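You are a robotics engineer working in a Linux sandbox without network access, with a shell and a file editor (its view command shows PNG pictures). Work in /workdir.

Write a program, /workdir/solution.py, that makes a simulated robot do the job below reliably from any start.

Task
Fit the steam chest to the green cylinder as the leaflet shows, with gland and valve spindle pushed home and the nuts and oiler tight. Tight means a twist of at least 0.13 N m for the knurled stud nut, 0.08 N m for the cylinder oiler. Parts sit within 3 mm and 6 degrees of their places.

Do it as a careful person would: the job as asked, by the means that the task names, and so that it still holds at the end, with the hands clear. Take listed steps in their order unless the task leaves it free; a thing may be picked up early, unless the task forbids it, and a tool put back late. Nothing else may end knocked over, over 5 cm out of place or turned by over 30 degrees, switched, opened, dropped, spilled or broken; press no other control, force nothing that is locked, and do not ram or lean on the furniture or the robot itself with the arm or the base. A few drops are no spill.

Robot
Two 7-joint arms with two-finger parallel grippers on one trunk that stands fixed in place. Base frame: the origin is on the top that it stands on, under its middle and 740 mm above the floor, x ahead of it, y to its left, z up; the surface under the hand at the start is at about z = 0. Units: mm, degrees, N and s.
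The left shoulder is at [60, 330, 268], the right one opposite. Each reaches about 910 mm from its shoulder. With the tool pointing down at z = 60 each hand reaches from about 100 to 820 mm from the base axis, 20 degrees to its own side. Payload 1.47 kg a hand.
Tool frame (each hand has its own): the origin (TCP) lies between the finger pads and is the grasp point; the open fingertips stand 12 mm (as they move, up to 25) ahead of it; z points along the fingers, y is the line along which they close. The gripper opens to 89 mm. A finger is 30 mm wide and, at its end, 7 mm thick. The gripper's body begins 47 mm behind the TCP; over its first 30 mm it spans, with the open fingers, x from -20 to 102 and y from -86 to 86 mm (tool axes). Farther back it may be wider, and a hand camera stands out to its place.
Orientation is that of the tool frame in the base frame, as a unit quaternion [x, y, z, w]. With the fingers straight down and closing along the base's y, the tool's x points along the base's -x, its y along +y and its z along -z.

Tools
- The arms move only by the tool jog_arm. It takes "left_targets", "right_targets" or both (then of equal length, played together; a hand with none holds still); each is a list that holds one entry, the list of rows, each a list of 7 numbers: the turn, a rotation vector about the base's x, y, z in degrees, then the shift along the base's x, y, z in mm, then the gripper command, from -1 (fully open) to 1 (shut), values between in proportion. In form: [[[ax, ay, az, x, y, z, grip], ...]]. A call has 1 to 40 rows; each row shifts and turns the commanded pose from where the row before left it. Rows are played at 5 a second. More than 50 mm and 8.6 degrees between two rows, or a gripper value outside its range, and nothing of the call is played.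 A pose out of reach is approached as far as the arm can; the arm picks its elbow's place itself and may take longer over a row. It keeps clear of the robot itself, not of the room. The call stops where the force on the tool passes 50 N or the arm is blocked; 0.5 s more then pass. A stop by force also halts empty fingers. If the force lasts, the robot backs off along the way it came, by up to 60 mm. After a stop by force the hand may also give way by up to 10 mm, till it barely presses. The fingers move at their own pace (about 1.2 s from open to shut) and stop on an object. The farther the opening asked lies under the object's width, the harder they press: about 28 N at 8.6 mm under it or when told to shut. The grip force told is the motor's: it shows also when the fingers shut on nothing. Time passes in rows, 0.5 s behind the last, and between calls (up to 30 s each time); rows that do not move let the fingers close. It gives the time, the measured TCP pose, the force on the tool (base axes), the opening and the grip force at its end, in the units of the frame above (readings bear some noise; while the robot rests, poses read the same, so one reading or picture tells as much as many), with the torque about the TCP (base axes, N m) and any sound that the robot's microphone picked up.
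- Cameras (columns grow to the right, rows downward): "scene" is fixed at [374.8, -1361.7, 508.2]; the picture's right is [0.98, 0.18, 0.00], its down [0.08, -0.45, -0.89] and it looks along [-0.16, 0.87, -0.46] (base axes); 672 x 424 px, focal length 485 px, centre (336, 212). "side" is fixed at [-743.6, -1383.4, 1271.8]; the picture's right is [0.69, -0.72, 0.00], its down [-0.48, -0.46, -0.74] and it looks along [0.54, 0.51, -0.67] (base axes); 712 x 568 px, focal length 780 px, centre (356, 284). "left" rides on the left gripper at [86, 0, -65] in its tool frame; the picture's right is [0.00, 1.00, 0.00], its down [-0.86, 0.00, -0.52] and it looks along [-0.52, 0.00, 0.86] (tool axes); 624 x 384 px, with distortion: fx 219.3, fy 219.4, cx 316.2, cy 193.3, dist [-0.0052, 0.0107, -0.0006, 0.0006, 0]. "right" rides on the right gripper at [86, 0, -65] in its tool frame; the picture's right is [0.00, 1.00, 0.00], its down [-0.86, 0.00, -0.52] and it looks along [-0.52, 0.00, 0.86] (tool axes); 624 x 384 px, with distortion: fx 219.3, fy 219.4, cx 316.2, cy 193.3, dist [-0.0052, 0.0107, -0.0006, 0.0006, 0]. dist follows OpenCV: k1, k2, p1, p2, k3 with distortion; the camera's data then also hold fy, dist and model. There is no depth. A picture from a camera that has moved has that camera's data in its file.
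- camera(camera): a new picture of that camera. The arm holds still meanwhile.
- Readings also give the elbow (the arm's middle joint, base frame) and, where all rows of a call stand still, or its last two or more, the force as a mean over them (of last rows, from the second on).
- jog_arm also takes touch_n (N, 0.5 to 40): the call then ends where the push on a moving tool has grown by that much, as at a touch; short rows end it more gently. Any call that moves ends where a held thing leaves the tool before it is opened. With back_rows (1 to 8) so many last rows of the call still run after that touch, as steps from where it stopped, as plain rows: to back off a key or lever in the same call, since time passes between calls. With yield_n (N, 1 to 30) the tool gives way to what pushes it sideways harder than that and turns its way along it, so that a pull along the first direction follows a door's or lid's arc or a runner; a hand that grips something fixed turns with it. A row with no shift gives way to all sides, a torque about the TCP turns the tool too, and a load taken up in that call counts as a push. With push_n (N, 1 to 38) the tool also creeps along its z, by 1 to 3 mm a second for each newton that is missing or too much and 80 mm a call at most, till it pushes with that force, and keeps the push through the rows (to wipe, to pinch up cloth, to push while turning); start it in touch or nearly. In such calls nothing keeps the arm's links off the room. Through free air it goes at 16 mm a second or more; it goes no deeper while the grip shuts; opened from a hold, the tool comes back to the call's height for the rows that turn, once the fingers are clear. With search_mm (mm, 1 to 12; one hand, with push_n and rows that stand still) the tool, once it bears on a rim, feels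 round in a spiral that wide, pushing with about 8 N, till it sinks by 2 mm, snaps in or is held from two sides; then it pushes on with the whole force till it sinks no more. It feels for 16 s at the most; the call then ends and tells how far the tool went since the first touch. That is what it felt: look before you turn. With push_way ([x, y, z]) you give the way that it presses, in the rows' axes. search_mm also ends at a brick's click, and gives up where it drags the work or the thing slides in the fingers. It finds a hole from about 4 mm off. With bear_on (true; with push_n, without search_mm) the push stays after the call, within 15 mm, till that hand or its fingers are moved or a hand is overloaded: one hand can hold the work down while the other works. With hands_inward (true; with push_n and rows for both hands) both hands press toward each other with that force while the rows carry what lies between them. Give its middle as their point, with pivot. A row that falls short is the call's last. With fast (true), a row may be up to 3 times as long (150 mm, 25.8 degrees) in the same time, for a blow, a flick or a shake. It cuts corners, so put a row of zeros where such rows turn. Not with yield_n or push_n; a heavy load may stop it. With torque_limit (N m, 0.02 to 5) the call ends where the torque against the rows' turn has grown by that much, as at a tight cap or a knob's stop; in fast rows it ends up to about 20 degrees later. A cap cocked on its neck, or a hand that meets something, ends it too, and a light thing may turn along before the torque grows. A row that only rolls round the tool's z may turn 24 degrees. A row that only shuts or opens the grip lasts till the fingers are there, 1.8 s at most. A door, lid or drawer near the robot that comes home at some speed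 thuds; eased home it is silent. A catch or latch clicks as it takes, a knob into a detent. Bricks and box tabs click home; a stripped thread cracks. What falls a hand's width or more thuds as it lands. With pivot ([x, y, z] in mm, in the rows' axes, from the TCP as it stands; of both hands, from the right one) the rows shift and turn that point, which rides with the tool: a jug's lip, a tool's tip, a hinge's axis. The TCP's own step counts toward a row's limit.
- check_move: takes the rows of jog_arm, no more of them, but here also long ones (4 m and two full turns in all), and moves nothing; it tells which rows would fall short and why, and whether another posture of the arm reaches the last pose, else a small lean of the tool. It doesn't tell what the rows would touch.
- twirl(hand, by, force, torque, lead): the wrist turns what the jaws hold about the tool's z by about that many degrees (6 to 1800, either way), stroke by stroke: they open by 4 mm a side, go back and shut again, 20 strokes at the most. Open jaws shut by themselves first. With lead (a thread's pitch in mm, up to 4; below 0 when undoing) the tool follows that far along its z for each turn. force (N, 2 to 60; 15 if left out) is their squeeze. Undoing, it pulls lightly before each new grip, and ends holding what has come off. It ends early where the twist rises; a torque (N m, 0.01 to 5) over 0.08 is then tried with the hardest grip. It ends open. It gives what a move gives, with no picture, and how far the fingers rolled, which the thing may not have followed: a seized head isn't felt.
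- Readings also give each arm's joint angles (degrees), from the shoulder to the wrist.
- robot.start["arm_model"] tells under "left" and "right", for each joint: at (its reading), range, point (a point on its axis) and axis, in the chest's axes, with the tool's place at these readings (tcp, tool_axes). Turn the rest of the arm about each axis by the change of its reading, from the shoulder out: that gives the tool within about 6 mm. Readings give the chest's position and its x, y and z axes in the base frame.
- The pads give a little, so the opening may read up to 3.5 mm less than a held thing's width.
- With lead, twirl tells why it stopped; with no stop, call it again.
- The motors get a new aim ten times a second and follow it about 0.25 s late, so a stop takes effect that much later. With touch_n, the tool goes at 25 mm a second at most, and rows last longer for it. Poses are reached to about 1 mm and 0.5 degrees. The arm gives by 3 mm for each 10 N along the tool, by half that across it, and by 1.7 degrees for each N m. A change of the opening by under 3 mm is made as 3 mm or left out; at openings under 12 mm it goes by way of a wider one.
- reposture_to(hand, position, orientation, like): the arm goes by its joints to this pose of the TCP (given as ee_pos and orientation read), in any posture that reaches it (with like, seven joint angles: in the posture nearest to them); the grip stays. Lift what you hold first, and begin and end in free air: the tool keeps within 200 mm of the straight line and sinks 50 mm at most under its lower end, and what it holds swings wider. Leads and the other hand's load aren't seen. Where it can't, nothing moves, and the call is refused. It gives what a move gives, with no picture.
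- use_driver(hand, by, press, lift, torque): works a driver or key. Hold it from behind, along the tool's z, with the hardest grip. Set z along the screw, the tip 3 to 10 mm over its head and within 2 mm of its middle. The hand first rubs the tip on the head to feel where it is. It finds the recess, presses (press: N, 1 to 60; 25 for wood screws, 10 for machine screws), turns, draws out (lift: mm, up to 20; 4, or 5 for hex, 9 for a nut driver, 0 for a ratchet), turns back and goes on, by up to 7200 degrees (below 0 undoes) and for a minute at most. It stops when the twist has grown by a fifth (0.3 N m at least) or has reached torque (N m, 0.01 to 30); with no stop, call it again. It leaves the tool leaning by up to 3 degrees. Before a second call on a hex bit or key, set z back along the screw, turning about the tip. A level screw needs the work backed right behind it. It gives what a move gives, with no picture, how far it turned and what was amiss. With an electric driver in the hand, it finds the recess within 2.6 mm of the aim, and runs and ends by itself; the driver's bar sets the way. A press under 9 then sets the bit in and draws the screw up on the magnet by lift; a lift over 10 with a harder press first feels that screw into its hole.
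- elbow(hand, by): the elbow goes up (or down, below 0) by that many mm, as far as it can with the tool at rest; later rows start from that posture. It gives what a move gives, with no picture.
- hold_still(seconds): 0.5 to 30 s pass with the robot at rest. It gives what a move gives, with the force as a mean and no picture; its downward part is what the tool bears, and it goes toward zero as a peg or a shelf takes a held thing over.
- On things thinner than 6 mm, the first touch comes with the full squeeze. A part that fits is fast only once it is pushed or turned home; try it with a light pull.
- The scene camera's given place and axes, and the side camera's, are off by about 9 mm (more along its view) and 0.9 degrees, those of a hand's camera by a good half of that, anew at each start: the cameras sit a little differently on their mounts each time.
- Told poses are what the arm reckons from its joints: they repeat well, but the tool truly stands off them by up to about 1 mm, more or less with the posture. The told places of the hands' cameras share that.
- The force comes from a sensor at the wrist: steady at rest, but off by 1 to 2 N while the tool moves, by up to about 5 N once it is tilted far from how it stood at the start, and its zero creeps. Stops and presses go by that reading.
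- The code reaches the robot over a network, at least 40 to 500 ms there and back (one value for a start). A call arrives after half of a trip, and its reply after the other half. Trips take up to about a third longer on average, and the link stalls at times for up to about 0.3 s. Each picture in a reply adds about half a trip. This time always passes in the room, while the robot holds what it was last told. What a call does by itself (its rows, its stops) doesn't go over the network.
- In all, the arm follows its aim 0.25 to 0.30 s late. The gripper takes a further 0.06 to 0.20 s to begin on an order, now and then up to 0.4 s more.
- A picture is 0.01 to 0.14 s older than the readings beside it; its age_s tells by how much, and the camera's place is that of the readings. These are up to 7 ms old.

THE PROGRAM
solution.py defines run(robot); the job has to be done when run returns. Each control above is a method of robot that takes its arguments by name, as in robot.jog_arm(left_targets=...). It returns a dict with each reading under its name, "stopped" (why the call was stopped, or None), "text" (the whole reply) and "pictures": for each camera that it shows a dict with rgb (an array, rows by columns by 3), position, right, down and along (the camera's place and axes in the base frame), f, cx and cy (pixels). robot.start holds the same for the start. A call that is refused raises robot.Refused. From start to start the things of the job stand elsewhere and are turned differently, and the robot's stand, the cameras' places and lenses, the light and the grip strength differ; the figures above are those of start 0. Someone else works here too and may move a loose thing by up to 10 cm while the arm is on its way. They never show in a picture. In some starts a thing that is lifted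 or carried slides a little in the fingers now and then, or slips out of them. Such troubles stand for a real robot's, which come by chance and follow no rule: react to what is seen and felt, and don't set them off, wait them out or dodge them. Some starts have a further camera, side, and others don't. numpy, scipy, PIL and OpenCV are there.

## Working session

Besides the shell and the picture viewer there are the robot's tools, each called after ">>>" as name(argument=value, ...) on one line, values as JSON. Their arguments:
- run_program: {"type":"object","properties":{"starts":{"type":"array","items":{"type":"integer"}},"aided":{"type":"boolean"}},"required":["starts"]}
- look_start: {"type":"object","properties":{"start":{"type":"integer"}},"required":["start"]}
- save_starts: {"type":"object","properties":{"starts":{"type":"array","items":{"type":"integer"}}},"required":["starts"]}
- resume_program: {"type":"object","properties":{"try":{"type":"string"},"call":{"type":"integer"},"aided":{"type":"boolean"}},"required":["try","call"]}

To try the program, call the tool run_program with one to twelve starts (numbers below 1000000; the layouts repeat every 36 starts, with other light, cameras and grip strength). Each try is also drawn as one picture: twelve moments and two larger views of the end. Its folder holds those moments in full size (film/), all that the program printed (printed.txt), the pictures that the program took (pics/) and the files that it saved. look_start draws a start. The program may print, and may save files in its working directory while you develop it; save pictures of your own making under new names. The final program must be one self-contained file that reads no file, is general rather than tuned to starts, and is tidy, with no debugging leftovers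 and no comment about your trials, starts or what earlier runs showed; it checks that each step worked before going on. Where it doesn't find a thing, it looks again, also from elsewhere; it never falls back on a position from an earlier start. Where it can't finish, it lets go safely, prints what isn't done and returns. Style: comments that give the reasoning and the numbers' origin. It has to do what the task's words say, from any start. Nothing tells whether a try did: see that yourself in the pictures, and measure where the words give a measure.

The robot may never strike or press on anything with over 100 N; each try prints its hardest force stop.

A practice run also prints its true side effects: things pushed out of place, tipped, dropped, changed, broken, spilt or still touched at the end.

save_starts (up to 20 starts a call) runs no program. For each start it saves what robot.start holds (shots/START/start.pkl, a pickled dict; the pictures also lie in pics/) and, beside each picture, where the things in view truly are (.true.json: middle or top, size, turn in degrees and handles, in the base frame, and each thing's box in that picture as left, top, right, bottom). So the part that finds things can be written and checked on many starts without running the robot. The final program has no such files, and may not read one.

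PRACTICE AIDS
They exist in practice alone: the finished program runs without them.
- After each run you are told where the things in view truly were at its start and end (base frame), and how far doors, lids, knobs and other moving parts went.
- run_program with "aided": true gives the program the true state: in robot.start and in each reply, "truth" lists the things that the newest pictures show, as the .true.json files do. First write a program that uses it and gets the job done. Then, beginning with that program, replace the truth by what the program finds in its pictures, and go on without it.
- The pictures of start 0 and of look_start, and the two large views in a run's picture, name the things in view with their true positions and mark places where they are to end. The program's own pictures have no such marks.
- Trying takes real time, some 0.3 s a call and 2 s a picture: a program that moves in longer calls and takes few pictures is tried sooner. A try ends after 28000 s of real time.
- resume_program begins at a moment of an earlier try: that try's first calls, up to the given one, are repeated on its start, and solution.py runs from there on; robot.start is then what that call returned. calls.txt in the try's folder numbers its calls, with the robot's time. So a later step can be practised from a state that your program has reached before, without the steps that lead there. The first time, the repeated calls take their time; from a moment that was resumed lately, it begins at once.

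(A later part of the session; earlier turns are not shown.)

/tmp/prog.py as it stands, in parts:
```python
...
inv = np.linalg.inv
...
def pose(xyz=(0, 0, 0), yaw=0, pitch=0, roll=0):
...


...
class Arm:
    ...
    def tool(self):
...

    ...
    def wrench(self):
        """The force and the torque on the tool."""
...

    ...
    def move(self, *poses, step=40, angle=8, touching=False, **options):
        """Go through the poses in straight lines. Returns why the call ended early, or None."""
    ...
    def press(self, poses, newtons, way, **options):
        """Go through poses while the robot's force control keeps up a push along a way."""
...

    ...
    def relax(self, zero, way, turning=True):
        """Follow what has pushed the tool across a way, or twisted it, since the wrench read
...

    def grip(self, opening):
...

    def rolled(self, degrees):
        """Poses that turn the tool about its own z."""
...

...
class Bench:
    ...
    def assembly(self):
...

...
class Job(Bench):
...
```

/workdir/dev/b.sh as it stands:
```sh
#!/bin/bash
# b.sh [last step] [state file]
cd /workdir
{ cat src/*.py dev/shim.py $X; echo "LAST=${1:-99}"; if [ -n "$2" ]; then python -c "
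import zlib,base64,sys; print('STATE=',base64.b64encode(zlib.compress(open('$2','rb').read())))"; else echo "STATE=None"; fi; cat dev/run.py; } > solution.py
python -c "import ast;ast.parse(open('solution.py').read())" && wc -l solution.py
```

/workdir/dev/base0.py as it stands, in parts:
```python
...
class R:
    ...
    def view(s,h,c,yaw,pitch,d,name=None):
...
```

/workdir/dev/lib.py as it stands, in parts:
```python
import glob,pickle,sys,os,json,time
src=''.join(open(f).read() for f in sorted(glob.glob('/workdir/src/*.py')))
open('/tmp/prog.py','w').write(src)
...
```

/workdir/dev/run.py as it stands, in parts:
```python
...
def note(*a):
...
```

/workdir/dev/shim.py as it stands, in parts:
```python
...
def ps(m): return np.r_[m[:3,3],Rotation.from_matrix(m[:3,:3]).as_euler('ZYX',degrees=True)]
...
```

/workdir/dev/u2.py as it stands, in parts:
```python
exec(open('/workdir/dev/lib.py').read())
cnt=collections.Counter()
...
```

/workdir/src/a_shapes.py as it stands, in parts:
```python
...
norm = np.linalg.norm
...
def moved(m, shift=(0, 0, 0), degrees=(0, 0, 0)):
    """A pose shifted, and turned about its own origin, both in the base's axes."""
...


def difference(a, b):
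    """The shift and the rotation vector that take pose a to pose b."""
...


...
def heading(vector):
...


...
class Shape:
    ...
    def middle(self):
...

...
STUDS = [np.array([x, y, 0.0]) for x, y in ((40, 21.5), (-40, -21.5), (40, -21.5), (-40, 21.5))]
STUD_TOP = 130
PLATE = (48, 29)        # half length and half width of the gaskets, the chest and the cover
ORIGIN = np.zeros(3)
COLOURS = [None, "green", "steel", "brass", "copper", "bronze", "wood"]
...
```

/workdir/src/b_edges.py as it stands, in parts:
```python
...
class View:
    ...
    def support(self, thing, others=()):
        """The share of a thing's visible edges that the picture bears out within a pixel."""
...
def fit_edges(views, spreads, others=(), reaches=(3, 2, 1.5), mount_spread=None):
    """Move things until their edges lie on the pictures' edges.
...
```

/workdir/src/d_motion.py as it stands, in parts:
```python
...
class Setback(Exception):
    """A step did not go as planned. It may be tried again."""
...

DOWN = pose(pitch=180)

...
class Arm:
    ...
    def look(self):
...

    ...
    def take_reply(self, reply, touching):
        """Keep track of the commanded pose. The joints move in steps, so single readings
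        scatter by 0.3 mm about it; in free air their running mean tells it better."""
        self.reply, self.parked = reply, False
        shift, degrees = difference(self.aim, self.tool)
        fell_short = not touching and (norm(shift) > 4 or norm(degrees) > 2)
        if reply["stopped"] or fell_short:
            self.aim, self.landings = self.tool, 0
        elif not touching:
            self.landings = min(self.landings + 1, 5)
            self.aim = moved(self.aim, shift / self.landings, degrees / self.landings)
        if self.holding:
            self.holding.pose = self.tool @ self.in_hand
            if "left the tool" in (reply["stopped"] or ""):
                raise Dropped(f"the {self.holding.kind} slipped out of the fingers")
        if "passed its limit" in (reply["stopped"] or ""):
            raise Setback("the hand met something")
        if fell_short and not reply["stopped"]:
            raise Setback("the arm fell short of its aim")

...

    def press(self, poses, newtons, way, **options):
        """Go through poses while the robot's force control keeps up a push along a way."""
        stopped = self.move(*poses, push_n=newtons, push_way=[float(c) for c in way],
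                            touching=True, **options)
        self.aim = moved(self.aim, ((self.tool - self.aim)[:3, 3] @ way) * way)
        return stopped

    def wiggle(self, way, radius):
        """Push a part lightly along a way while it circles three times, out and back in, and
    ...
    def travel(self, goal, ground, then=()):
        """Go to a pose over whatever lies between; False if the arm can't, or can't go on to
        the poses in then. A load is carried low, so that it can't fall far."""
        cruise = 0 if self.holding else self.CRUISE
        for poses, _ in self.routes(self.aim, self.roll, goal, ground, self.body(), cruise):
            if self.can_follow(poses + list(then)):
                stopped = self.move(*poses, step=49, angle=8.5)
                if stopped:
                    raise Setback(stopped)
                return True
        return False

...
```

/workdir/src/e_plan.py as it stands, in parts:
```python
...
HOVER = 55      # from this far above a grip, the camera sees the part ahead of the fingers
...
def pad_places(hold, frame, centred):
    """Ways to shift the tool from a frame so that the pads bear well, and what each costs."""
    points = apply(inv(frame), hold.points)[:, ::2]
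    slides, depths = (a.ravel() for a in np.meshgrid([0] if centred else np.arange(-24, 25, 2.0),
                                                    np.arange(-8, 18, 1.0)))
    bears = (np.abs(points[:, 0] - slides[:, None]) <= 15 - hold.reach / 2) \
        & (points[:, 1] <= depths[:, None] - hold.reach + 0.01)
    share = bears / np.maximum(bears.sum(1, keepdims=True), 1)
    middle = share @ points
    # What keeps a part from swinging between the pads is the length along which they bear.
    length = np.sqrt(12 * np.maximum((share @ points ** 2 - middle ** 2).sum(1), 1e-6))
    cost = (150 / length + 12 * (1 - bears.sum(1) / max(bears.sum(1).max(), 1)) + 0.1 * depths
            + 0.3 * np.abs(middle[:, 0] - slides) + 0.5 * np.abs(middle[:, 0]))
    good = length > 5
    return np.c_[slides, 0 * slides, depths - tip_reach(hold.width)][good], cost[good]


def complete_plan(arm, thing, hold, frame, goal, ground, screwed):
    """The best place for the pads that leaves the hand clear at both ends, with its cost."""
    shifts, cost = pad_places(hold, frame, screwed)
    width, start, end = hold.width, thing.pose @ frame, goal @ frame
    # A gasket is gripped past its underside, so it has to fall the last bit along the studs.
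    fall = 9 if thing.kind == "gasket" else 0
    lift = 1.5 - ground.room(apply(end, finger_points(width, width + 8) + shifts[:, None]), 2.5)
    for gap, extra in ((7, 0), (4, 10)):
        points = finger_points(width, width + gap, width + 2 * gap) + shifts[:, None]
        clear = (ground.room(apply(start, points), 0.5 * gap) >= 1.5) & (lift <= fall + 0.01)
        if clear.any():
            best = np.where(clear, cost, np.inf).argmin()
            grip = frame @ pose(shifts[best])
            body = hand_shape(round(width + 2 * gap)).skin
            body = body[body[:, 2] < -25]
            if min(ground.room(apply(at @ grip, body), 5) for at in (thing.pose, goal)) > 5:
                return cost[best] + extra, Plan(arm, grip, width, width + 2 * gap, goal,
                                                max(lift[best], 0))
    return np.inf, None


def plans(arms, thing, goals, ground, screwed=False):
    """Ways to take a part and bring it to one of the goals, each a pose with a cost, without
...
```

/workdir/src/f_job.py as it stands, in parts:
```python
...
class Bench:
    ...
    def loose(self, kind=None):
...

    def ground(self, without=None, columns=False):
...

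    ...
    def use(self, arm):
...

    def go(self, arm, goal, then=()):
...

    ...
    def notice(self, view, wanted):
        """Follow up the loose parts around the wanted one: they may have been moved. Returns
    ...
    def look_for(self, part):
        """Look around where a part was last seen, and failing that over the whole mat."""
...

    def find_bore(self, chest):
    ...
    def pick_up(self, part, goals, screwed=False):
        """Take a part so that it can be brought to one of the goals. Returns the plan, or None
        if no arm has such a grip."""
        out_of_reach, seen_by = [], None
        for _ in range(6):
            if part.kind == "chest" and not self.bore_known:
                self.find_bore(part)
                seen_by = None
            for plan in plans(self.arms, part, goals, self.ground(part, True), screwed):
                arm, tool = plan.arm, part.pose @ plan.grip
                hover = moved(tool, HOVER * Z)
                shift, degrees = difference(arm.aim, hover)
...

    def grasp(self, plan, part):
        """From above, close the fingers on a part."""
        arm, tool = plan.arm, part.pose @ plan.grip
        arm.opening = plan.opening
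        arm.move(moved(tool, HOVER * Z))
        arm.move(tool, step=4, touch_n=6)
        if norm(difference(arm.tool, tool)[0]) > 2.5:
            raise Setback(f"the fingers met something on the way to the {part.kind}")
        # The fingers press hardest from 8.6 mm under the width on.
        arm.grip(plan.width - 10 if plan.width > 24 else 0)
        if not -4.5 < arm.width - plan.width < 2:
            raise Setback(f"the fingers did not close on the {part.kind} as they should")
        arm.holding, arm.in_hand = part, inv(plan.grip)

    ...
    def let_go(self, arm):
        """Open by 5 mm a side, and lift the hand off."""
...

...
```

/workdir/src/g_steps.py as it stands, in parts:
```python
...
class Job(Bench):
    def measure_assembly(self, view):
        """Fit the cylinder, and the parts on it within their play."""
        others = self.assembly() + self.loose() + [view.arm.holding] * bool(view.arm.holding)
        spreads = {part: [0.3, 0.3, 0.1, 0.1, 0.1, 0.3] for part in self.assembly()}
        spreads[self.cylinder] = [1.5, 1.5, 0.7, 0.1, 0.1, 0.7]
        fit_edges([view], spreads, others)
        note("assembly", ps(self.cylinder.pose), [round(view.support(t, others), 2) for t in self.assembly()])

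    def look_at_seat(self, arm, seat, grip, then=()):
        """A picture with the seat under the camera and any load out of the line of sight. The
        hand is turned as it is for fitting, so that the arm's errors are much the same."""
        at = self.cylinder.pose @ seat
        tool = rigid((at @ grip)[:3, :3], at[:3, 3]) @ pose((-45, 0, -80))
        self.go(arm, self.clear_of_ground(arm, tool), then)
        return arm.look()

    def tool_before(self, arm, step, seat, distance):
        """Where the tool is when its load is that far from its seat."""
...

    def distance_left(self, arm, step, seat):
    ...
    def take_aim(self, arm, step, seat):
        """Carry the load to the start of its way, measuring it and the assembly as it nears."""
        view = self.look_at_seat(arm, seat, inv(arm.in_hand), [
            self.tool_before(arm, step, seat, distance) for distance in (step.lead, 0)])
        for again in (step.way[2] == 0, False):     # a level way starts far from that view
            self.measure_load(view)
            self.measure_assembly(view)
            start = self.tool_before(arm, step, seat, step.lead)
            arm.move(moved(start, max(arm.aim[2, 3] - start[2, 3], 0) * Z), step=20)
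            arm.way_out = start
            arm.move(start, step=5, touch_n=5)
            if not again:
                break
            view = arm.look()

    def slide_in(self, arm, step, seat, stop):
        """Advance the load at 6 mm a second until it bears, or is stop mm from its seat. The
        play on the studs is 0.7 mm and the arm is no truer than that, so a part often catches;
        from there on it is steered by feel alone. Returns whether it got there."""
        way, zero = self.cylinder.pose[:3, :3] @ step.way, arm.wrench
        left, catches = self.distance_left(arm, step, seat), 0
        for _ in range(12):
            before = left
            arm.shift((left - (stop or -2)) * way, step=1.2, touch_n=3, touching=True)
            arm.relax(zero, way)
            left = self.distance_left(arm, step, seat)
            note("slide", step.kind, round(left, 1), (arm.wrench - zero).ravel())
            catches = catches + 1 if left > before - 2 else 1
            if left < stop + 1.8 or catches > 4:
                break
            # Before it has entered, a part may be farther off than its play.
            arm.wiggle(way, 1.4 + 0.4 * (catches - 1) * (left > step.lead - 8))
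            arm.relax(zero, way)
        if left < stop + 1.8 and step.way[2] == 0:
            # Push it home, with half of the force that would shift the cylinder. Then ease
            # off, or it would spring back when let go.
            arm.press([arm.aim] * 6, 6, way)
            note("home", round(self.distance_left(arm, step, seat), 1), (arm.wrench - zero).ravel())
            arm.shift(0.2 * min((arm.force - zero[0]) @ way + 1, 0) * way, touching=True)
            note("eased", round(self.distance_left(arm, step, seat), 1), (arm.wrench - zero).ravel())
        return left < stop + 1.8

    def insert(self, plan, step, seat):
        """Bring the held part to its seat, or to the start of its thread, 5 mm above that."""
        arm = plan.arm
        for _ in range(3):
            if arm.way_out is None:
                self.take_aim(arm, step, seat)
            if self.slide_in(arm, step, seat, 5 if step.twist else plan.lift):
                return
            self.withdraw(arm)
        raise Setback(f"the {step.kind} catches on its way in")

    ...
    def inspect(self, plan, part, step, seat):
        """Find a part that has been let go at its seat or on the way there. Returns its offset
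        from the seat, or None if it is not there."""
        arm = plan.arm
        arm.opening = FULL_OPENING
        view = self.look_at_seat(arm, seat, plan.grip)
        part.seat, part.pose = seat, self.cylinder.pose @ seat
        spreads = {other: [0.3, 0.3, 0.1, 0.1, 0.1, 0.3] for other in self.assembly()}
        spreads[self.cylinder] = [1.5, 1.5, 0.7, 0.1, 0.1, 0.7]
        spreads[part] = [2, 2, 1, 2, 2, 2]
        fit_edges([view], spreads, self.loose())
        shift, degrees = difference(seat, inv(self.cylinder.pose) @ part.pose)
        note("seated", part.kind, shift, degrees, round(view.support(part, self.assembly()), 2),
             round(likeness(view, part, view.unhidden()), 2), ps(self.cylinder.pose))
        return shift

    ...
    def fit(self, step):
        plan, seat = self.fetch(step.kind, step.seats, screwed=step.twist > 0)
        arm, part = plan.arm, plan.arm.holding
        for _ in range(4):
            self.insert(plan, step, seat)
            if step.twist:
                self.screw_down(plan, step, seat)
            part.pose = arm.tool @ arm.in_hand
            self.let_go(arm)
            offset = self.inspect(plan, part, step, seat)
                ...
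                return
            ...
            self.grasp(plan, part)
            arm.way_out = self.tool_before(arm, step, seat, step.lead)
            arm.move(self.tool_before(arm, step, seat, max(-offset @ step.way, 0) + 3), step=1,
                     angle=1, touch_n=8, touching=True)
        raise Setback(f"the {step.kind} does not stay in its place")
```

```bash
cd /workdir; cat > dev/x3.py <<'E'
def screw_down(self, plan, step, seat):
    arm=plan.arm; part=arm.holding; n=sum(p.kind=='nut' for p in self.assembly()); ih=arm.in_hand
    def left(): return float((seat - inv(self.cylinder.pose) @ arm.tool @ ih)[:3, 3] @ step.way)
    def tw(): return float(-(arm.wrench[1]-T0)@arm.tool[:3,2])
    arm.holding=None; arm.grip(plan.width+8); F0,T0=arm.wrench; turned=0; t0=arm.reply['clock']
    if n==2:
        for _ in range(3):
            r=arm.robot.twirl(hand=arm.side,by=1200,force=20,torque=step.twist,lead=0.8); arm.reply=r; arm.aim=arm.tool
            note('TWIRL',round(left(),1),r['text'][-400:].replace('\n','|')[-300:],r['stopped'])
            if r['stopped'] and 'twist' in r['stopped']: break
        return
    for stroke in range(12):
        arm.move(*arm.rolled(-160 - arm.roll), angle=24); arm.grip(0); log=[(arm.force-F0).round(1).tolist()]
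        arm.relax(np.array([F0,T0]),-Z,False)
        for goal in ((-80,0,80,160) if n==0 else (160,)):
            b=arm.roll
            if step.kind=='oiler': stopped=arm.press([arm.aim@pose(yaw=a) for a in np.linspace(0,goal-arm.roll,41)[1:]],2,-Z,angle=24,torque_limit=0.04)
            else: stopped=arm.press(arm.rolled(goal-arm.roll),2,-Z,angle=24,torque_limit=0.05)
            turned+=arm.roll-b; log.append(((arm.force-F0).round(1).tolist(),round(tw(),3)))
            if stopped: break
        note('stroke',round(turned),round(left(),1),arm.width,log,(stopped or '')[:150])
        if stopped:
            log=[]
            for _ in range(25):
                if tw()>step.twist or arm.roll>168: break
                b=arm.roll; arm.move(*arm.rolled(3),touching=True); turned+=arm.roll-b; log.append((round(turned,1),round(tw(),3)))
            note('tight',log)
            if tw()>step.twist: break
        arm.grip(plan.width+8)
    note('took',arm.reply['clock']-t0)
Job.screw_down=screw_down
E
X=dev/x3.py dev/b.sh 13 runs/038_start8/s07_204.pkl
```

```text
1961 solution.py
```

>>> resume_program(try="038_start8", call=204, aided=true)

```text
start 8: the program ran to its end; ended at 972 s after 298 calls; force stops 1, the hardest at 191 N; side effects: sc nut3 is still touched; picture: runs/043_start8/film.png
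truly, at the start (base frame, mm): copper gasket middle [275.0, 239.0, 21.0], turned -79.0 degrees; steam chest middle [409.0, 7.0, 13.0], turned 92.0 degrees; slide valve middle [198.0, 48.0, 11.0], turned -130.0 degrees; brass gland middle [111.0, -86.0, 10.0], turned -71.0 degrees; valve spindle middle [230.0, -211.0, 25.0], turned -79.0 degrees; copper gasket middle [369.0, 256.0, 21.0], turned -79.0 degrees; chest cover middle [91.0, 99.0, 13.0], turned -53.0 degrees; cylinder oiler middle [300.0, -160.0, 12.0], turned 133.0 degrees; knurled stud nut middle [376.0, -71.0, 6.0], turned -110.0 degrees; knurled stud nut middle [266.0, -304.0, 6.0], turned 134.0 degrees; knurled stud nut middle [201.0, -66.0, 6.0], turned -150.0 degrees; knurled stud nut middle [410.0, 145.0, 6.0], turned 152.0 degrees; leaflet middle [575.0, 84.0, 133.0], turned -88.0 degrees; gasket rack middle [322.0, 247.0, 10.0], turned -79.0 degrees; green cylinder middle [296.0, -4.0, 65.0], turned -90.0 degrees; spindle rest middle [230.0, -214.0, 14.0], turned -79.0 degrees
truly, at the end (base frame, mm): copper gasket middle [299.0, 8.0, 79.0], turned 88.0 degrees; steam chest middle [299.0, 8.0, 93.0], turned -92.0 degrees; slide valve middle [300.0, 10.0, 89.0], turned -92.0 degrees; brass gland middle [299.0, -92.0, 67.0], turned -90.0 degrees; valve spindle middle [299.0, -68.0, 78.0], turned -90.0 degrees; copper gasket middle [382.0, -112.0, 8.0], turned -128.0 degrees; chest cover middle [299.0, 8.0, 119.0], turned -92.0 degrees; cylinder oiler middle [300.0, -160.0, 12.0], turned 133.0 degrees; knurled stud nut middle [378.0, -72.0, 7.0], turned -110.0 degrees; knurled stud nut middle [266.0, -304.0, 6.0], turned 134.0 degrees; knurled stud nut middle [319.0, -32.0, 122.0], turned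 -11.0 degrees; knurled stud nut middle [410.0, 145.0, 6.0], turned 152.0 degrees; green cylinder middle [298.0, -11.0, 65.0], turned -92.0 degrees; spindle rest middle [224.0, -215.0, 14.0], turned -79.0 degrees; leaflet middle [575.0, 84.0, 133.0], turned -88.0 degrees; steel spoke middle [256.0, 681.0, 22.0], turned 1.0 degrees
7 the cover : the arm fell short of its aim 3
7 the cover : the cover catches on its way in 62
8 nut 1 : the nut was not where it had been 151
8 nut 1 : the hand met something 268
 recover: the arm fell short of its aim
8 nut 1 : the arm fell short of its aim 298
FAIL 8 nut 1 Setback('the arm fell short of its aim') 972
```

```bash
cd /workdir; dev/L 043_start8 7 150 | head -24; echo ...; grep -n "#\|passed its" runs/043_start8/log.txt | sed 's/  */ /g' | grep -v "slide" | cut -c1-260 | tail -42
```

```text
===== 7 the cover cpu 1 real 1
3 446s l 10 [ 98.5 95.9 98.5 126.4 -5.9 3.2] e [ 6.4 -3.4 18.4] F [0.4,0.0,0.0] T [-0.02,0.06,-0.02] w 65.9 J7 0.0 
 # SETBACK the arm fell short of its aim
4 448s l 1 [ 98.5 95.7 98.6 126.3 -5.7 3.3] e [ 0. -0.2 0.1] F [0.6,-0.4,0.1] T [0.03,0.08,-0.02] w 78.0 J7 -0.2 
5 449s l 3 [ 98.4 94.6 108.7 126.3 -5.8 3.4] e [-0.1 -1.3 0.2] F [0.4,-0.2,0.1] T [0.0,0.05,-0.02] w 78.0 J7 0.2 
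6 450s l 3 [ 98. 95. 143.4 126.3 -5.8 3.4] e [-0.4 0.4 -0.3] F [0.4,-0.3,0.0] T [0.02,0.05,-0.01] w 78.0 J7 1.0 
8 457s l 3 [ 91.9 99.8 80.5 126.6 -9.7 -0. ] e [-0.2 0.5 0.4] F [0.3,-0.3,0.0] T [0.0,0.03,0.0] w 65.9 J7 75.8 
9 camera left
10 461s l 1 [ 91.9 99.9 80.4 127. -9.8 0.1] e [-0.3 0.5 0.3] F [0.4,0.0,-0.2] T [-0.04,0.04,0.0] w 72.0 J7 76.3 
11 465s l 14 {'touch_n': 6} [ 92.6 99.3 25. 127. -9.8 0.1] e [ 0.4 -0.1 -0.1] F [0.4,-0.6,-0.3] T [0.05,0.04,0.0] w 72.0 J7 85.7 
12 466s l 1 [ 92.6 99.4 25.2 127. -9.8 0.1] e [0.3 0. 0.1] F [0.8,-0.7,0.1] T [0.01,0.15,0.02] w 58.0 J7 85.7 
13 468s l 3 [ 92.6 99.8 33.4 127. -9.8 0.1] e [0.3 0.4 0.3] F [0.5,-0.1,-3.2] T [0.0,0.06,-0.02] w 58.0 J7 83.7 
14 469s l 3 [ 92.1 100.1 55.4 127. -9.7 0. ] e [-0.3 0.6 0.2] F [0.5,0.0,-3.8] T [-0.03,0.05,-0.01] w 58.0 J7 79.4 
16 472s l 10 [295.3 74.3 179. 89.9 -9.7 0.2] e [-0.1 -0.1 -0.1] F [0.0,-0.2,-3.7] T [0.0,0.01,-0.02] w 58.0 J7 4.3 
17 camera left
 # assembly [295.97 17.39 0.41 -90.36 0.11 -0. ] [0.16,0.0,0.3,0.1,0.38,0.37,0.0]
18 473s l 3 [296.7 16.4 179.5 89.6 -10.1 0. ] e [0.2 0.2 0.4] F [0.1,0.1,-3.8] T [-0.02,0.0,0.0] w 58.0 J7 8.3 
19 475s l 4 {'touch_n': 5} [296.9 16.2 160. 89.6 -10.1 0. ] e [ 0.4 -0. -0.1] F [0.3,-0.1,-3.3] T [-0.01,0.03,-0.01] w 58.0 J7 8.6 
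20 476s l 24 {'touch_n': 3} [296.9 16.2 157.7 89.6 -10.1 0. ] e [ 0.3 -0.1 25.5] F [0.2,-0.1,-3.0] T [0.0,0.03,-0.01] w 58.0 J7 8.6 stopped in row 4: 
 # slide cover 23.6 [-0.1 0. 0.3 0.01 0. 0. ]
21 482s l 24 {'push_n': 3,'push_way': [-0.0,0.0,-1.0]} [296.5 16.6 157.6 89.9 -9.9 0.2] e [-0.4 0.4 -0.1] F [0.0,-0.8,0.0] T [0.11,0.07,-0.01] w 58.0 
22 483s l 22 {'touch_n': 3} [296.4 17.1 157.4 89.9 -9.9 0.2] e [-0.5 0.9 25.4] F [0.3,-0.2,-2.2] T [0.05,0.04,-0.02] w 58.0 J7 8.7 stopped in row 3: T
 # slide cover 23.3 [ 0. -0.1 1.1 0.06 0.01 -0.01]
23 488s l 24 {'push_n': 3,'push_way': [-0.0,0.0,-1.0]} [296.8 16.9 157.3 89.9 -10. 0.1] e [ 0.4 -0.2 -0.1] F [-1.1,-0.6,-0.3] T [0.05,-0.02,0.0] w 58.
...
5: # SETBACK the arm fell short of its aim
20: # assembly [295.97 17.39 0.41 -90.36 0.11 -0. ] [0.16, 0.0, 0.3, 0.1, 0.38, 0.37, 0.0]
42: # assembly [295.56 18.14 0.86 -90.79 0.09 0. ] [0.05, 0.0, 0.35, 0.05, 0.37, 0.38, 0.0]
63: # assembly [295.3 18.35 1.02 -91.06 0.09 0.01] [0.04, 0.0, 0.36, 0.06, 0.37, 0.42, 0.0]
83: # SETBACK the cover catches on its way in
103: # assembly [295.4 18.46 1.03 -91.35 0.1 0.01] [0.02, 0.0, 0.38, 0.0, 0.37, 0.42, 0.11]
151: # seated cover [-1.21 0.06 -1.69] [-0.17 -0.2 -0.8 ] 0.52 0.78 [295.47 18.16 -0.09 -91.16 0.1 0. ]
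185: # SETBACK the nut was not where it had been
200: # assembly [294.47 17.83 -0.34 -91.04 0.1 0.01] [0.2, 0.0, 0.0, 0.57, 0.0, 0.0, 0.1, 0.04]
224: # stroke 318 3.7 18.1 [[1.3, -2.0, 0.2], ([-1.4, -7.0, 4.5], -0.001), ([-2.1, -4.9, 1.4], 0.0), ([-4.4, -0.2, 1.3], -0.008), ([-2.1, -0.4, 0.8], -0.037)] 
232: # stroke 636 2.4 18.1 [[0.5, -0.8, 0.2], ([-0.7, -3.9, 3.0], 0.01), ([-2.0, -4.5, 2.4], 0.003), ([-3.9, -0.4, 1.5], -0.017), ([-2.1, -1.6, 3.1], 0.003)] 
240: # stroke 953 1.1 18.1 [[0.6, -0.5, -0.2], ([0.4, -2.8, 1.2], 0.01), ([-1.9, -2.5, 0.1], 0.0), ([-4.2, -0.8, 1.6], 0.003), ([-1.5, -0.9, 2.0], 0.001)] 
249: # stroke 1270 -0.7 17.6 [[-0.8, -1.5, 0.5], ([-1.5, -3.9, 3.7], 0.0), ([-2.5, -3.0, 2.0], -0.008), ([-3.0, 0.0, 0.8], -0.019), ([-1.3, -1.1, 2.5], -0.03)] 
257: # stroke 1587 -2.6 17.6 [[0.3, -0.5, 0.0], ([-1.6, -3.8, 3.5], -0.001), ([-2.4, -2.7, 2.4], -0.008), ([-2.4, 0.0, 0.8], -0.009), ([-0.7, -0.1, 0.3], 0.001)] 
263: # stroke 1725 -3.6 17.6 [[-0.2, 0.7, 0.0], ([-1.5, -3.1, 3.6], 0.01), ([-0.4, -0.7, 0.9], 0.0)] stopped in row 4 (right hand): the torque grew by the amount asked; the commanded pose is now the measured one
289: # tight [(np.float64(1727.7), 0.01), (np.float64(1730.7), -0.01), (np.float64(1733.6), 0.0), (np.float64(1736.6), 0.0), (np.float64(1739.5), -0.02), (np.float64(1742.2), 0.0), (np.float64(1745.2), -0.0), (np.float64(1748.5), 0.0), (np.float64(1751.2), 0.0
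294: # stroke 1871 -3.9 18.1 [[0.0, -0.1, -0.1], ([0.2, -0.3, 0.4], -0.039)] stopped in row 4 (right hand): the torque grew by the amount asked; the commanded pose is now the measured one
315:268 914s jog_a r 1 [ 316.9 -23.2 153.9 -106.6 -0.6 0.2] e [ 2.5 3.1 14.9] F [2.7, 3.1, 7.3] T [0.15, -0.12, 0.04] w 0.0 J7 -26.6 stopped in row 1 (right hand): the force on the tool passed its limit at 191 N (the readings are fro 
316: # SETBACK the hand met something
319: # SETBACK2 the arm fell short of its aim
348: # SETBACK the arm fell short of its aim
```

View /workdir/runs/043_start8/film.png

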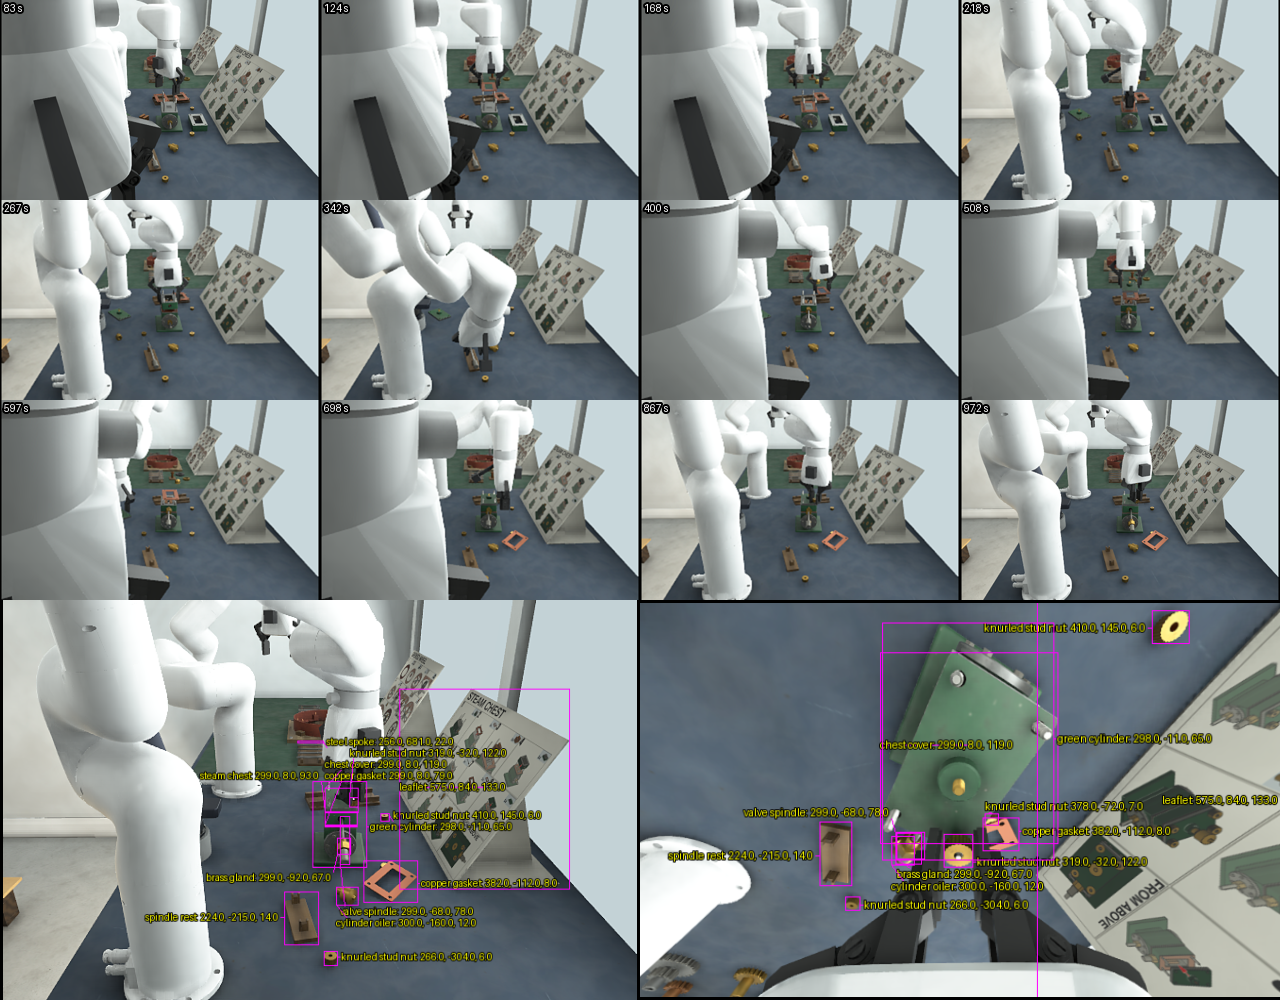

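```bash
cd /workdir; dev/L 043_start8 8 175 | awk '/^(17[0-9]|18[0-9]|19[0-2]|21[4-9]|22[0-3]|24[0-9]|26[0-9]|27[0-1]) /' | cut -c1-175 | sed "s/{'push_n': 2,'push_way': \[-0.0,-0.0,-1.0\],'torque_limit': 0.05}/PUSH/" | awk 'NR<=14 || NR>=42'; grep "passed its" runs/043_start8/log.txt
```

```text
170 776s r 8 {'touch_n': 3} [316. -24.3 157.2 -90.9 0.2 0.1] e [ 0.1 -0.3 9.3] F [-0.1,-0.4,0.5] T [0.02,0.0,0.01] w 17.6 J7 -36.8 stopped in row 3: TOUCH
171 782s r 24 {'push_n': 3,'push_way': [0.0,0.0,-1.0]} [315. -24.7 156.3 -90.9 0.3 0. ] e [-1. -0.4 -0.9] F [-2.9,-2.7,2.0] T [-0.05,0.04,0.0] w 17.6 J7 -36.7 
172 783s r 1 [314.9 -24.8 156.4 -90.9 0.2 0.1] e [-0.5 -0.1 0.1] F [-0.4,-0.8,0.0] T [0.05,-0.01,0.01] w 17.6 J7 -36.6 
173 784s r 8 {'touch_n': 3} [314.8 -24.9 156.2 -90.9 0.2 0.1] e [-0.6 -0.2 9.2] F [-0.4,-0.6,-0.2] T [0.04,-0.02,0.01] w 17.6 J7 -36.6 stopped in row 3: TOUCH
174 790s r 24 {'push_n': 3,'push_way': [0.0,0.0,-1.0]} [314.2 -25.9 147.8 -91.1 0.6 0. ] e [-0.6 -1. -8.4] F [-2.8,-3.8,1.9] T [0.01,0.01,-0.01] w 17.6 J7 -36.5 
175 790s r 1 [314.2 -25.9 147.8 -91.1 0.6 0. ] e [-0. -0.4 -0. ] F [-2.8,-3.8,1.8] T [0.0,0.02,0.0] w 17.6 J7 -36.5 
176 792s r 7 {'touch_n': 3} [314.1 -25.9 147.8 -91. 0.6 0.1] e [-0.1 -0.4 8.3] F [-0.4,-1.2,-0.2] T [0.09,-0.04,0.02] w 17.6 J7 -36.5 stopped in row 3: TOUCH
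177 793s r 1 [315.1 -24.7 147.9 -91. 0.1 0.1] e [1. 1.2 0.1] F [-0.2,-0.6,-0.4] T [0.09,-0.04,0.02] w 25.6 J7 -36.9 
178 795s r 6 [314.6 -24.8 147.8 32.2 -0.5 -0.6] e [0.5 1.1 0. ] F [0.0,-0.2,0.0] T [0.02,-0.01,0.0] w 25.6 J7 -159.2 
179 796s r 1 [315.1 -25.6 147.6 32. -0.5 -0.6] e [ 0.5 -0.8 -0.2] F [1.1,-2.6,-0.2] T [0.04,-0.05,0.0] w 18.1 J7 -159.1 
180 797s r 1 [315.1 -25.6 147.6 32. -0.5 -0.6] e [ 0.2 -0.4 -0.2] F [0.3,-1.2,-0.3] T [0.04,-0.05,0.0] w 18.1 J7 -159.1 
181 799s r 4 PUSH [315.2 -27.2 147.5 -47.5 0.4 -0.8] e [ 0.3 -2. -0.3] F [-1.6,-7.6,4.1] T [0.04,-0.06,0.02] w 18.1 
182 800s r 4 PUSH [ 313.5 -27.2 147.2 -128.4 1. 0.3] e [-1.4 -2. -0.3] F [-2.3,-5.5,1.0] T [-0.04,0.03,0.02] w 18.1 
183 802s r 4 PUSH [313.3 -25.7 147.1 151.5 -0.1 1. ] e [-1.6 -0.5 -0.1] F [-4.6,-0.8,0.9] T [0.11,0.08,0.01] w 18.1 
248 895s r 1 [314.4 -26.3 139. -48.9 -0.1 -0.3] e [0. 0. 0.] F [-0.1,-1.2,-0.1] T [0.12,-0.03,0.02] w 18.1 J7 -83.4 
249 896s r 1 [314.4 -26.3 139. -52. -0.2 -0.4] e [0. 0. 0.] F [0.3,-1.1,-0.5] T [0.14,0.01,0.02] w 18.1 J7 -80.3 
260 906s r 1 [314.4 -26.3 138.9 -84.9 -0.2 -0.2] e [ 0. 0. -0.1] F [0.1,-0.8,-0.3] T [0.1,0.02,0.01] w 18.1 J7 -47.9 
261 906s r 1 [314.5 -26.3 138.9 -87.9 -0.3 -0.4] e [ 0.1 0. -0.1] F [-0.4,-0.9,-0.2] T [0.11,-0.01,0.0] w 18.1 J7 -45.0 
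262 907s r 1 [314.5 -26.3 138.9 -90.6 -0.1 -0.2] e [ 0.1 0. -0.1] F [-0.3,-0.8,-0.2] T [0.12,-0.01,0.02] w 18.1 J7 -42.2 
263 908s r 1 [314.5 -26.3 138.9 -93.8 -0.1 -0.2] e [ 0.1 0. -0.1] F [-0.3,-1.0,-0.2] T [0.14,-0.03,0.02] w 18.1 J7 -39.1 
264 909s r 1 [314.5 -26.3 138.9 -96.9 -0.1 -0.3] e [ 0.1 0. -0.1] F [-0.1,-0.7,-0.3] T [0.1,-0.01,0.01] w 18.1 J7 -36.1 
265 910s r 1 [314.5 -26.3 138.9 -99.7 -0.1 -0.3] e [ 0.1 0. -0.1] F [0.0,-1.0,-0.3] T [0.12,-0.01,0.03] w 18.1 J7 -33.3 
266 911s r 1 [ 314.5 -26.3 138.9 -102.7 0. -0.3] e [ 0.1 0. -0.1] F [0.1,-0.9,0.1] T [0.1,0.01,0.02] w 18.1 J7 -30.3 
267 912s r 1 [ 314.5 -26.3 138.9 -105.7 0. -0.3] e [ 0.1 0. -0.1] F [0.2,-1.0,-0.6] T [0.16,-0.04,0.02] w 18.1 J7 -27.3 
268 914s r 1 [ 316.9 -23.2 153.9 -106.6 -0.6 0.2] e [ 2.5 3.1 14.9] F [2.7,3.1,7.3] T [0.15,-0.12,0.04] w 0.0 J7 -26.6 stopped in row 1: the force on the tool passed its limit
269 915s r 1 [ 315.3 -23.9 154.3 -106.7 -0.2 -0.1] e [-1.6 -0.7 0.4] F [-1.3,-0.4,1.6] T [0.1,-0.03,-0.01] w 12.0 J7 -26.5 
270 917s r 3 [ 314.4 -26.5 158.1 -106.7 0.2 -0.5] e [-2.5 -3.3 -5.8] F [-0.3,-0.7,-0.9] T [0.1,-0.04,0.0] w 12.0 J7 -26.8 
268 914s jog_a r 1  [ 316.9  -23.2  153.9 -106.6   -0.6    0.2] e [ 2.5  3.1 14.9] F [2.7, 3.1, 7.3] T [0.15, -0.12, 0.04] w 0.0 J7 -26.6 stopped in row 1 (right hand): the force on the tool passed its limit at 191 N (the readings are fro 
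```

```bash
cd /workdir; cat > dev/ed.py <<'E'
def sub(f,a,b,n=1):
    f='/workdir/src/'+f; s=open(f).read(); assert a in s,(f,a); open(f,'w').write(s.replace(a,b,n))
def between(f,a,b,new):
    f='/workdir/src/'+f; s=open(f).read(); i=s.index(a); j=s.index(b,i) if b else len(s); open(f,'w').write(s[:i]+new+s[j:])
A,B,C,D,E,F,G='a_shapes.py b_edges.py c_find.py d_motion.py e_plan.py f_job.py g_steps.py'.split()
E
python - <<'E'
import sys; sys.path.insert(0,'/workdir/dev')
from ed import *
sub(A,'STUD_TOP = 130\n','STUD_TOP = 130\nSHOULDER = 113          # where a stud\'s thread ends, and a plate can hang\n')
sub(D,'''DOWN = pose(pitch=180)''','''class FellShort(Setback):
    """The arm did not get where it was sent."""


DOWN = pose(pitch=180)''')
sub(D,'raise Setback("the arm fell short of its aim")','raise FellShort("the arm fell short of its aim")')
sub(D,'''    def press(self, poses''','''    def true_up(self, goal):
        """The arm stops up to 1 mm off its aim; take that out, as far as the readings show it."""
        for _ in range(3):
            shift = (goal - self.tool)[:3, 3] * (1, 1, 0)
            if norm(shift) > 0.35:
                self.shift(np.clip(0.8 * shift, -1, 1), touching=True)

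    def press(self, poses''')
sub(D,'''                stopped = self.move(*poses, step=49, angle=8.5)
                if stopped:
                    raise Setback(stopped)
                return True
''','''                way = [self.aim] + poses
                try:
                    stopped = self.move(*poses, step=49, angle=8.5)
                except FellShort:
                    # It keeps farther from the robot than the check foresaw: back out again.
                    reached = np.argmin([norm(np.r_[difference(self.tool, at)]) for at in way])
                    self.move(*way[reached::-1][:5], touching=True)
                    self.aim = self.tool
                    return False
                if stopped:
                    raise Setback(stopped)
                return True
''')
sub(E,'''    cost = (150 / length + 12 * (1 - bears.sum(1) / max(bears.sum(1).max(), 1)) + 0.1 * depths
            + 0.3 * np.abs(middle[:, 0] - slides) + 0.5 * np.abs(middle[:, 0]))
''','''    # The farther they reach past it, the farther it can slide before it falls.
    spare = depths - points[:, 1].min()
    cost = (150 / length + 12 * (1 - bears.sum(1) / max(bears.sum(1).max(), 1)) + 0.1 * depths
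            + 0.3 * np.abs(middle[:, 0] - slides) + 0.5 * np.abs(middle[:, 0])
            + np.maximum(0, 14 - spare))
''')
sub(E,'''    fall = 9 if thing.kind == "gasket" else 0
''','''    fall = np.clip(SHOULDER - 1.5 - goal[2, 3], 0, 12) if thing.kind == "gasket" else 0
''')
between(F,'        out_of_reach, seen_by = [], None','    def grasp(','''        out_of_reach, seen_by, seen_from = [], None, None
        for _ in range(6):
            if part.kind == "chest" and not self.bore_known:
                self.find_bore(part)
            for plan in plans(self.arms, part, goals, self.ground(part, True), screwed):
                arm, tool = plan.arm, part.pose @ plan.grip
                if not any(other is arm and norm(difference(at, tool)[1]) < 8
                           for other, at in out_of_reach):
                    self.use(arm)
                    arm.opening = plan.opening
                    if arm.travel(moved(tool, HOVER * Z), self.ground(), [tool]):
                        break
                    out_of_reach.append((arm, tool))
            else:
                return None
            # The arm's errors change with its posture, so the last look is from about here.
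            if arm is seen_by and norm(np.r_[difference(seen_from, arm.aim)]) < 35:
                arm.taken_from = part.pose
                self.grasp(plan, part)
                arm.shift(8 * Z, step=3)
                arm.shift(22 * Z, step=8)
                return plan
            seen_from = arm.aim
            seen_by = arm if self.notice(arm.look(), part) else self.look_for(part)
        raise Setback(f"the {part.kind} could not be made out from close by")

''')
sub(F,'''        arm.move(moved(tool, HOVER * Z))
        arm.move(tool, step=4, touch_n=6)
''','''        arm.move(tool, step=4, touch_n=6)
''')
between(G,'    def measure_assembly(','    def look_at_seat','''    def measure_assembly(self, view, fresh=None):
        """Fit the cylinder and the parts on it, within their play; a fresh one may be farther
        off. The cylinder stands loose, so it is searched for if it is not where it was."""
        cylinder, others = self.cylinder, self.assembly() + self.loose()
        others += [view.arm.holding] * bool(view.arm.holding)
        spreads = {cylinder: [1.5, 1.5, 0.7, 0.1, 0.1, 0.7]}
        for part in self.assembly()[1:]:
            spreads[part] = [2, 2, 1, 2, 2, 2] if part is fresh else [0.3, 0.3, 0.1, 0.1, 0.1, 0.3]
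        level = pose(cylinder.pose[:3, 3], heading(cylinder.pose[:, 0])) @ inv(cylinder.pose)
        for thing in spreads:
            thing.pose = level @ thing.pose
        fit_edges([view], spreads, others)
        note("assembly", ps(self.cylinder.pose), [round(view.support(t, others), 2) for t in self.assembly()])

''')
sub(G,'''            arm.move(start, step=5, touch_n=5)
''','''            if not arm.move(start, step=5, touch_n=5):
                arm.true_up(start)
''')
between(G,'''            catches = catches + 1''','''    def insert(''','''            catches = catches + 1 if left > before - 1 else 1
            # The distance is good to 2 mm or so; in doubt, a part is there if it goes no farther.
            arrived = left < stop + (1.8 if catches == 1 else 3.5)
            if arrived or catches > 4:
                break
            # Before it has entered, a part may be farther off than its play.
            arm.wiggle(way, 1.4 + 0.4 * (catches - 1) * (left > step.lead - 8))
            arm.relax(zero, way)
        if arrived and step.way[2] == 0:
            # Push it home, with half of the force that would shift the cylinder. Then ease
            # off, or it would spring back when let go.
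            arm.press([arm.aim] * 6, 6, way)
            arm.shift(0.3 * min((arm.force - zero[0]) @ way, 0) * way, touching=True)
            note("eased", round(self.distance_left(arm, step, seat), 1), (arm.wrench - zero).ravel())
        return arrived

''')
between(G,'''        spreads = {other: [0.3''','''        shift, degrees = difference(seat''','''        self.measure_assembly(view, part)
''')
between(G,'''            part.pose = arm.tool @ arm.in_hand
            self.let_go(arm)''','''            arm.way_out = self.tool''','''            part.pose, released = arm.tool @ arm.in_hand, arm.tool
            self.let_go(arm)
            offset = self.inspect(plan, part, step, seat)
            if (np.abs(offset) < step.slack).all():
                return
            # The part now shows where the middle between the pads really is.
            aside = np.clip((inv(part.pose @ plan.grip) @ released)[1, 3], -2, 2)
            plan = plan._replace(grip=plan.grip @ pose(aside * Y))
            part.seat, arm.opening = None, plan.opening
            self.go(arm, moved(part.pose @ plan.grip, HOVER * Z))
            self.grasp(plan, part)
''')
sub(G,'''            arm.move(self.tool_before(arm, step, seat, max(-offset @ step.way, 0) + 3), step=1,
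                     angle=1, touch_n=8, touching=True)
''','''            again = self.tool_before(arm, step, seat, max(-offset @ step.way, 0) + 3)
            arm.move(again @ pose(), step=1, angle=1, touch_n=8, touching=True)
            arm.shift(1.5 * step.way @ self.cylinder.pose[:3, :3].T, touching=True)
            arm.true_up(again)
''')
E
cat > dev/x3.py <<'E'
def screw_down(self, plan, step, seat):
    arm=plan.arm; part=arm.holding; n=sum(p.kind=='nut' for p in self.assembly()); ih=arm.in_hand
    def left(): return float((seat - inv(self.cylinder.pose) @ arm.tool @ ih)[:3, 3] @ step.way)
    def tw(): return float(-(arm.wrench[1]-T0)@arm.tool[:3,2])
    arm.holding=None; arm.grip(plan.width+8); F0,T0=arm.wrench; turned=0; t0=arm.reply['clock']
    if n in (1,3):
        for _ in range(3):
            r=arm.robot.twirl(hand=arm.side,by=1200,force=20,torque=step.twist,lead=0.8); arm.reply=r; arm.aim=arm.tool
            note('TWIRL',round(left(),1),[l for l in r['text'].split('\n') if not l.startswith(('left','right','chest','clock'))])
            if 'twist' in r['text'] and 'rose' in r['text']: break
        note('took',arm.reply['clock']-t0)
        return
    for stroke in range(12):
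        arm.move(*arm.rolled(-160 - arm.roll), angle=24); arm.grip(0); log=[(arm.force-F0).round(1).tolist()]
        arm.relax(np.array([F0,T0]),-Z,False)
        if left()>0.5: arm.shift(-0.7*Z,touching=True)
        for goal in ((-80,0,80,160) if n==0 else (160,)):
            b=arm.roll
            if step.kind=='oiler': stopped=arm.move(*[arm.aim@pose(yaw=a) for a in np.linspace(0,goal-arm.roll,41)[1:]],angle=24,torque_limit=0.06,touching=True)
            else: stopped=arm.move(*arm.rolled(goal-arm.roll),angle=24,torque_limit=0.08,touching=True)
            turned+=arm.roll-b; log.append(((arm.force-F0).round(1).tolist(),round(tw(),3)))
            if stopped: break
        note('stroke',round(turned),round(left(),1),arm.width,log,(stopped or '')[:50])
        if stopped:
            log=[]
            for _ in range(12):
                if tw()>step.twist or arm.roll>168: break
                b=arm.roll; arm.move(*arm.rolled(3),touching=True); turned+=arm.roll-b; log.append((round(float(turned),1),round(tw(),3)))
            note('tight',log)
            if tw()>step.twist: break
        arm.grip(plan.width+8)
    note('took',arm.reply['clock']-t0)
Job.screw_down=screw_down
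E
X=dev/x3.py dev/b.sh 13
```

```text
1993 solution.py
```

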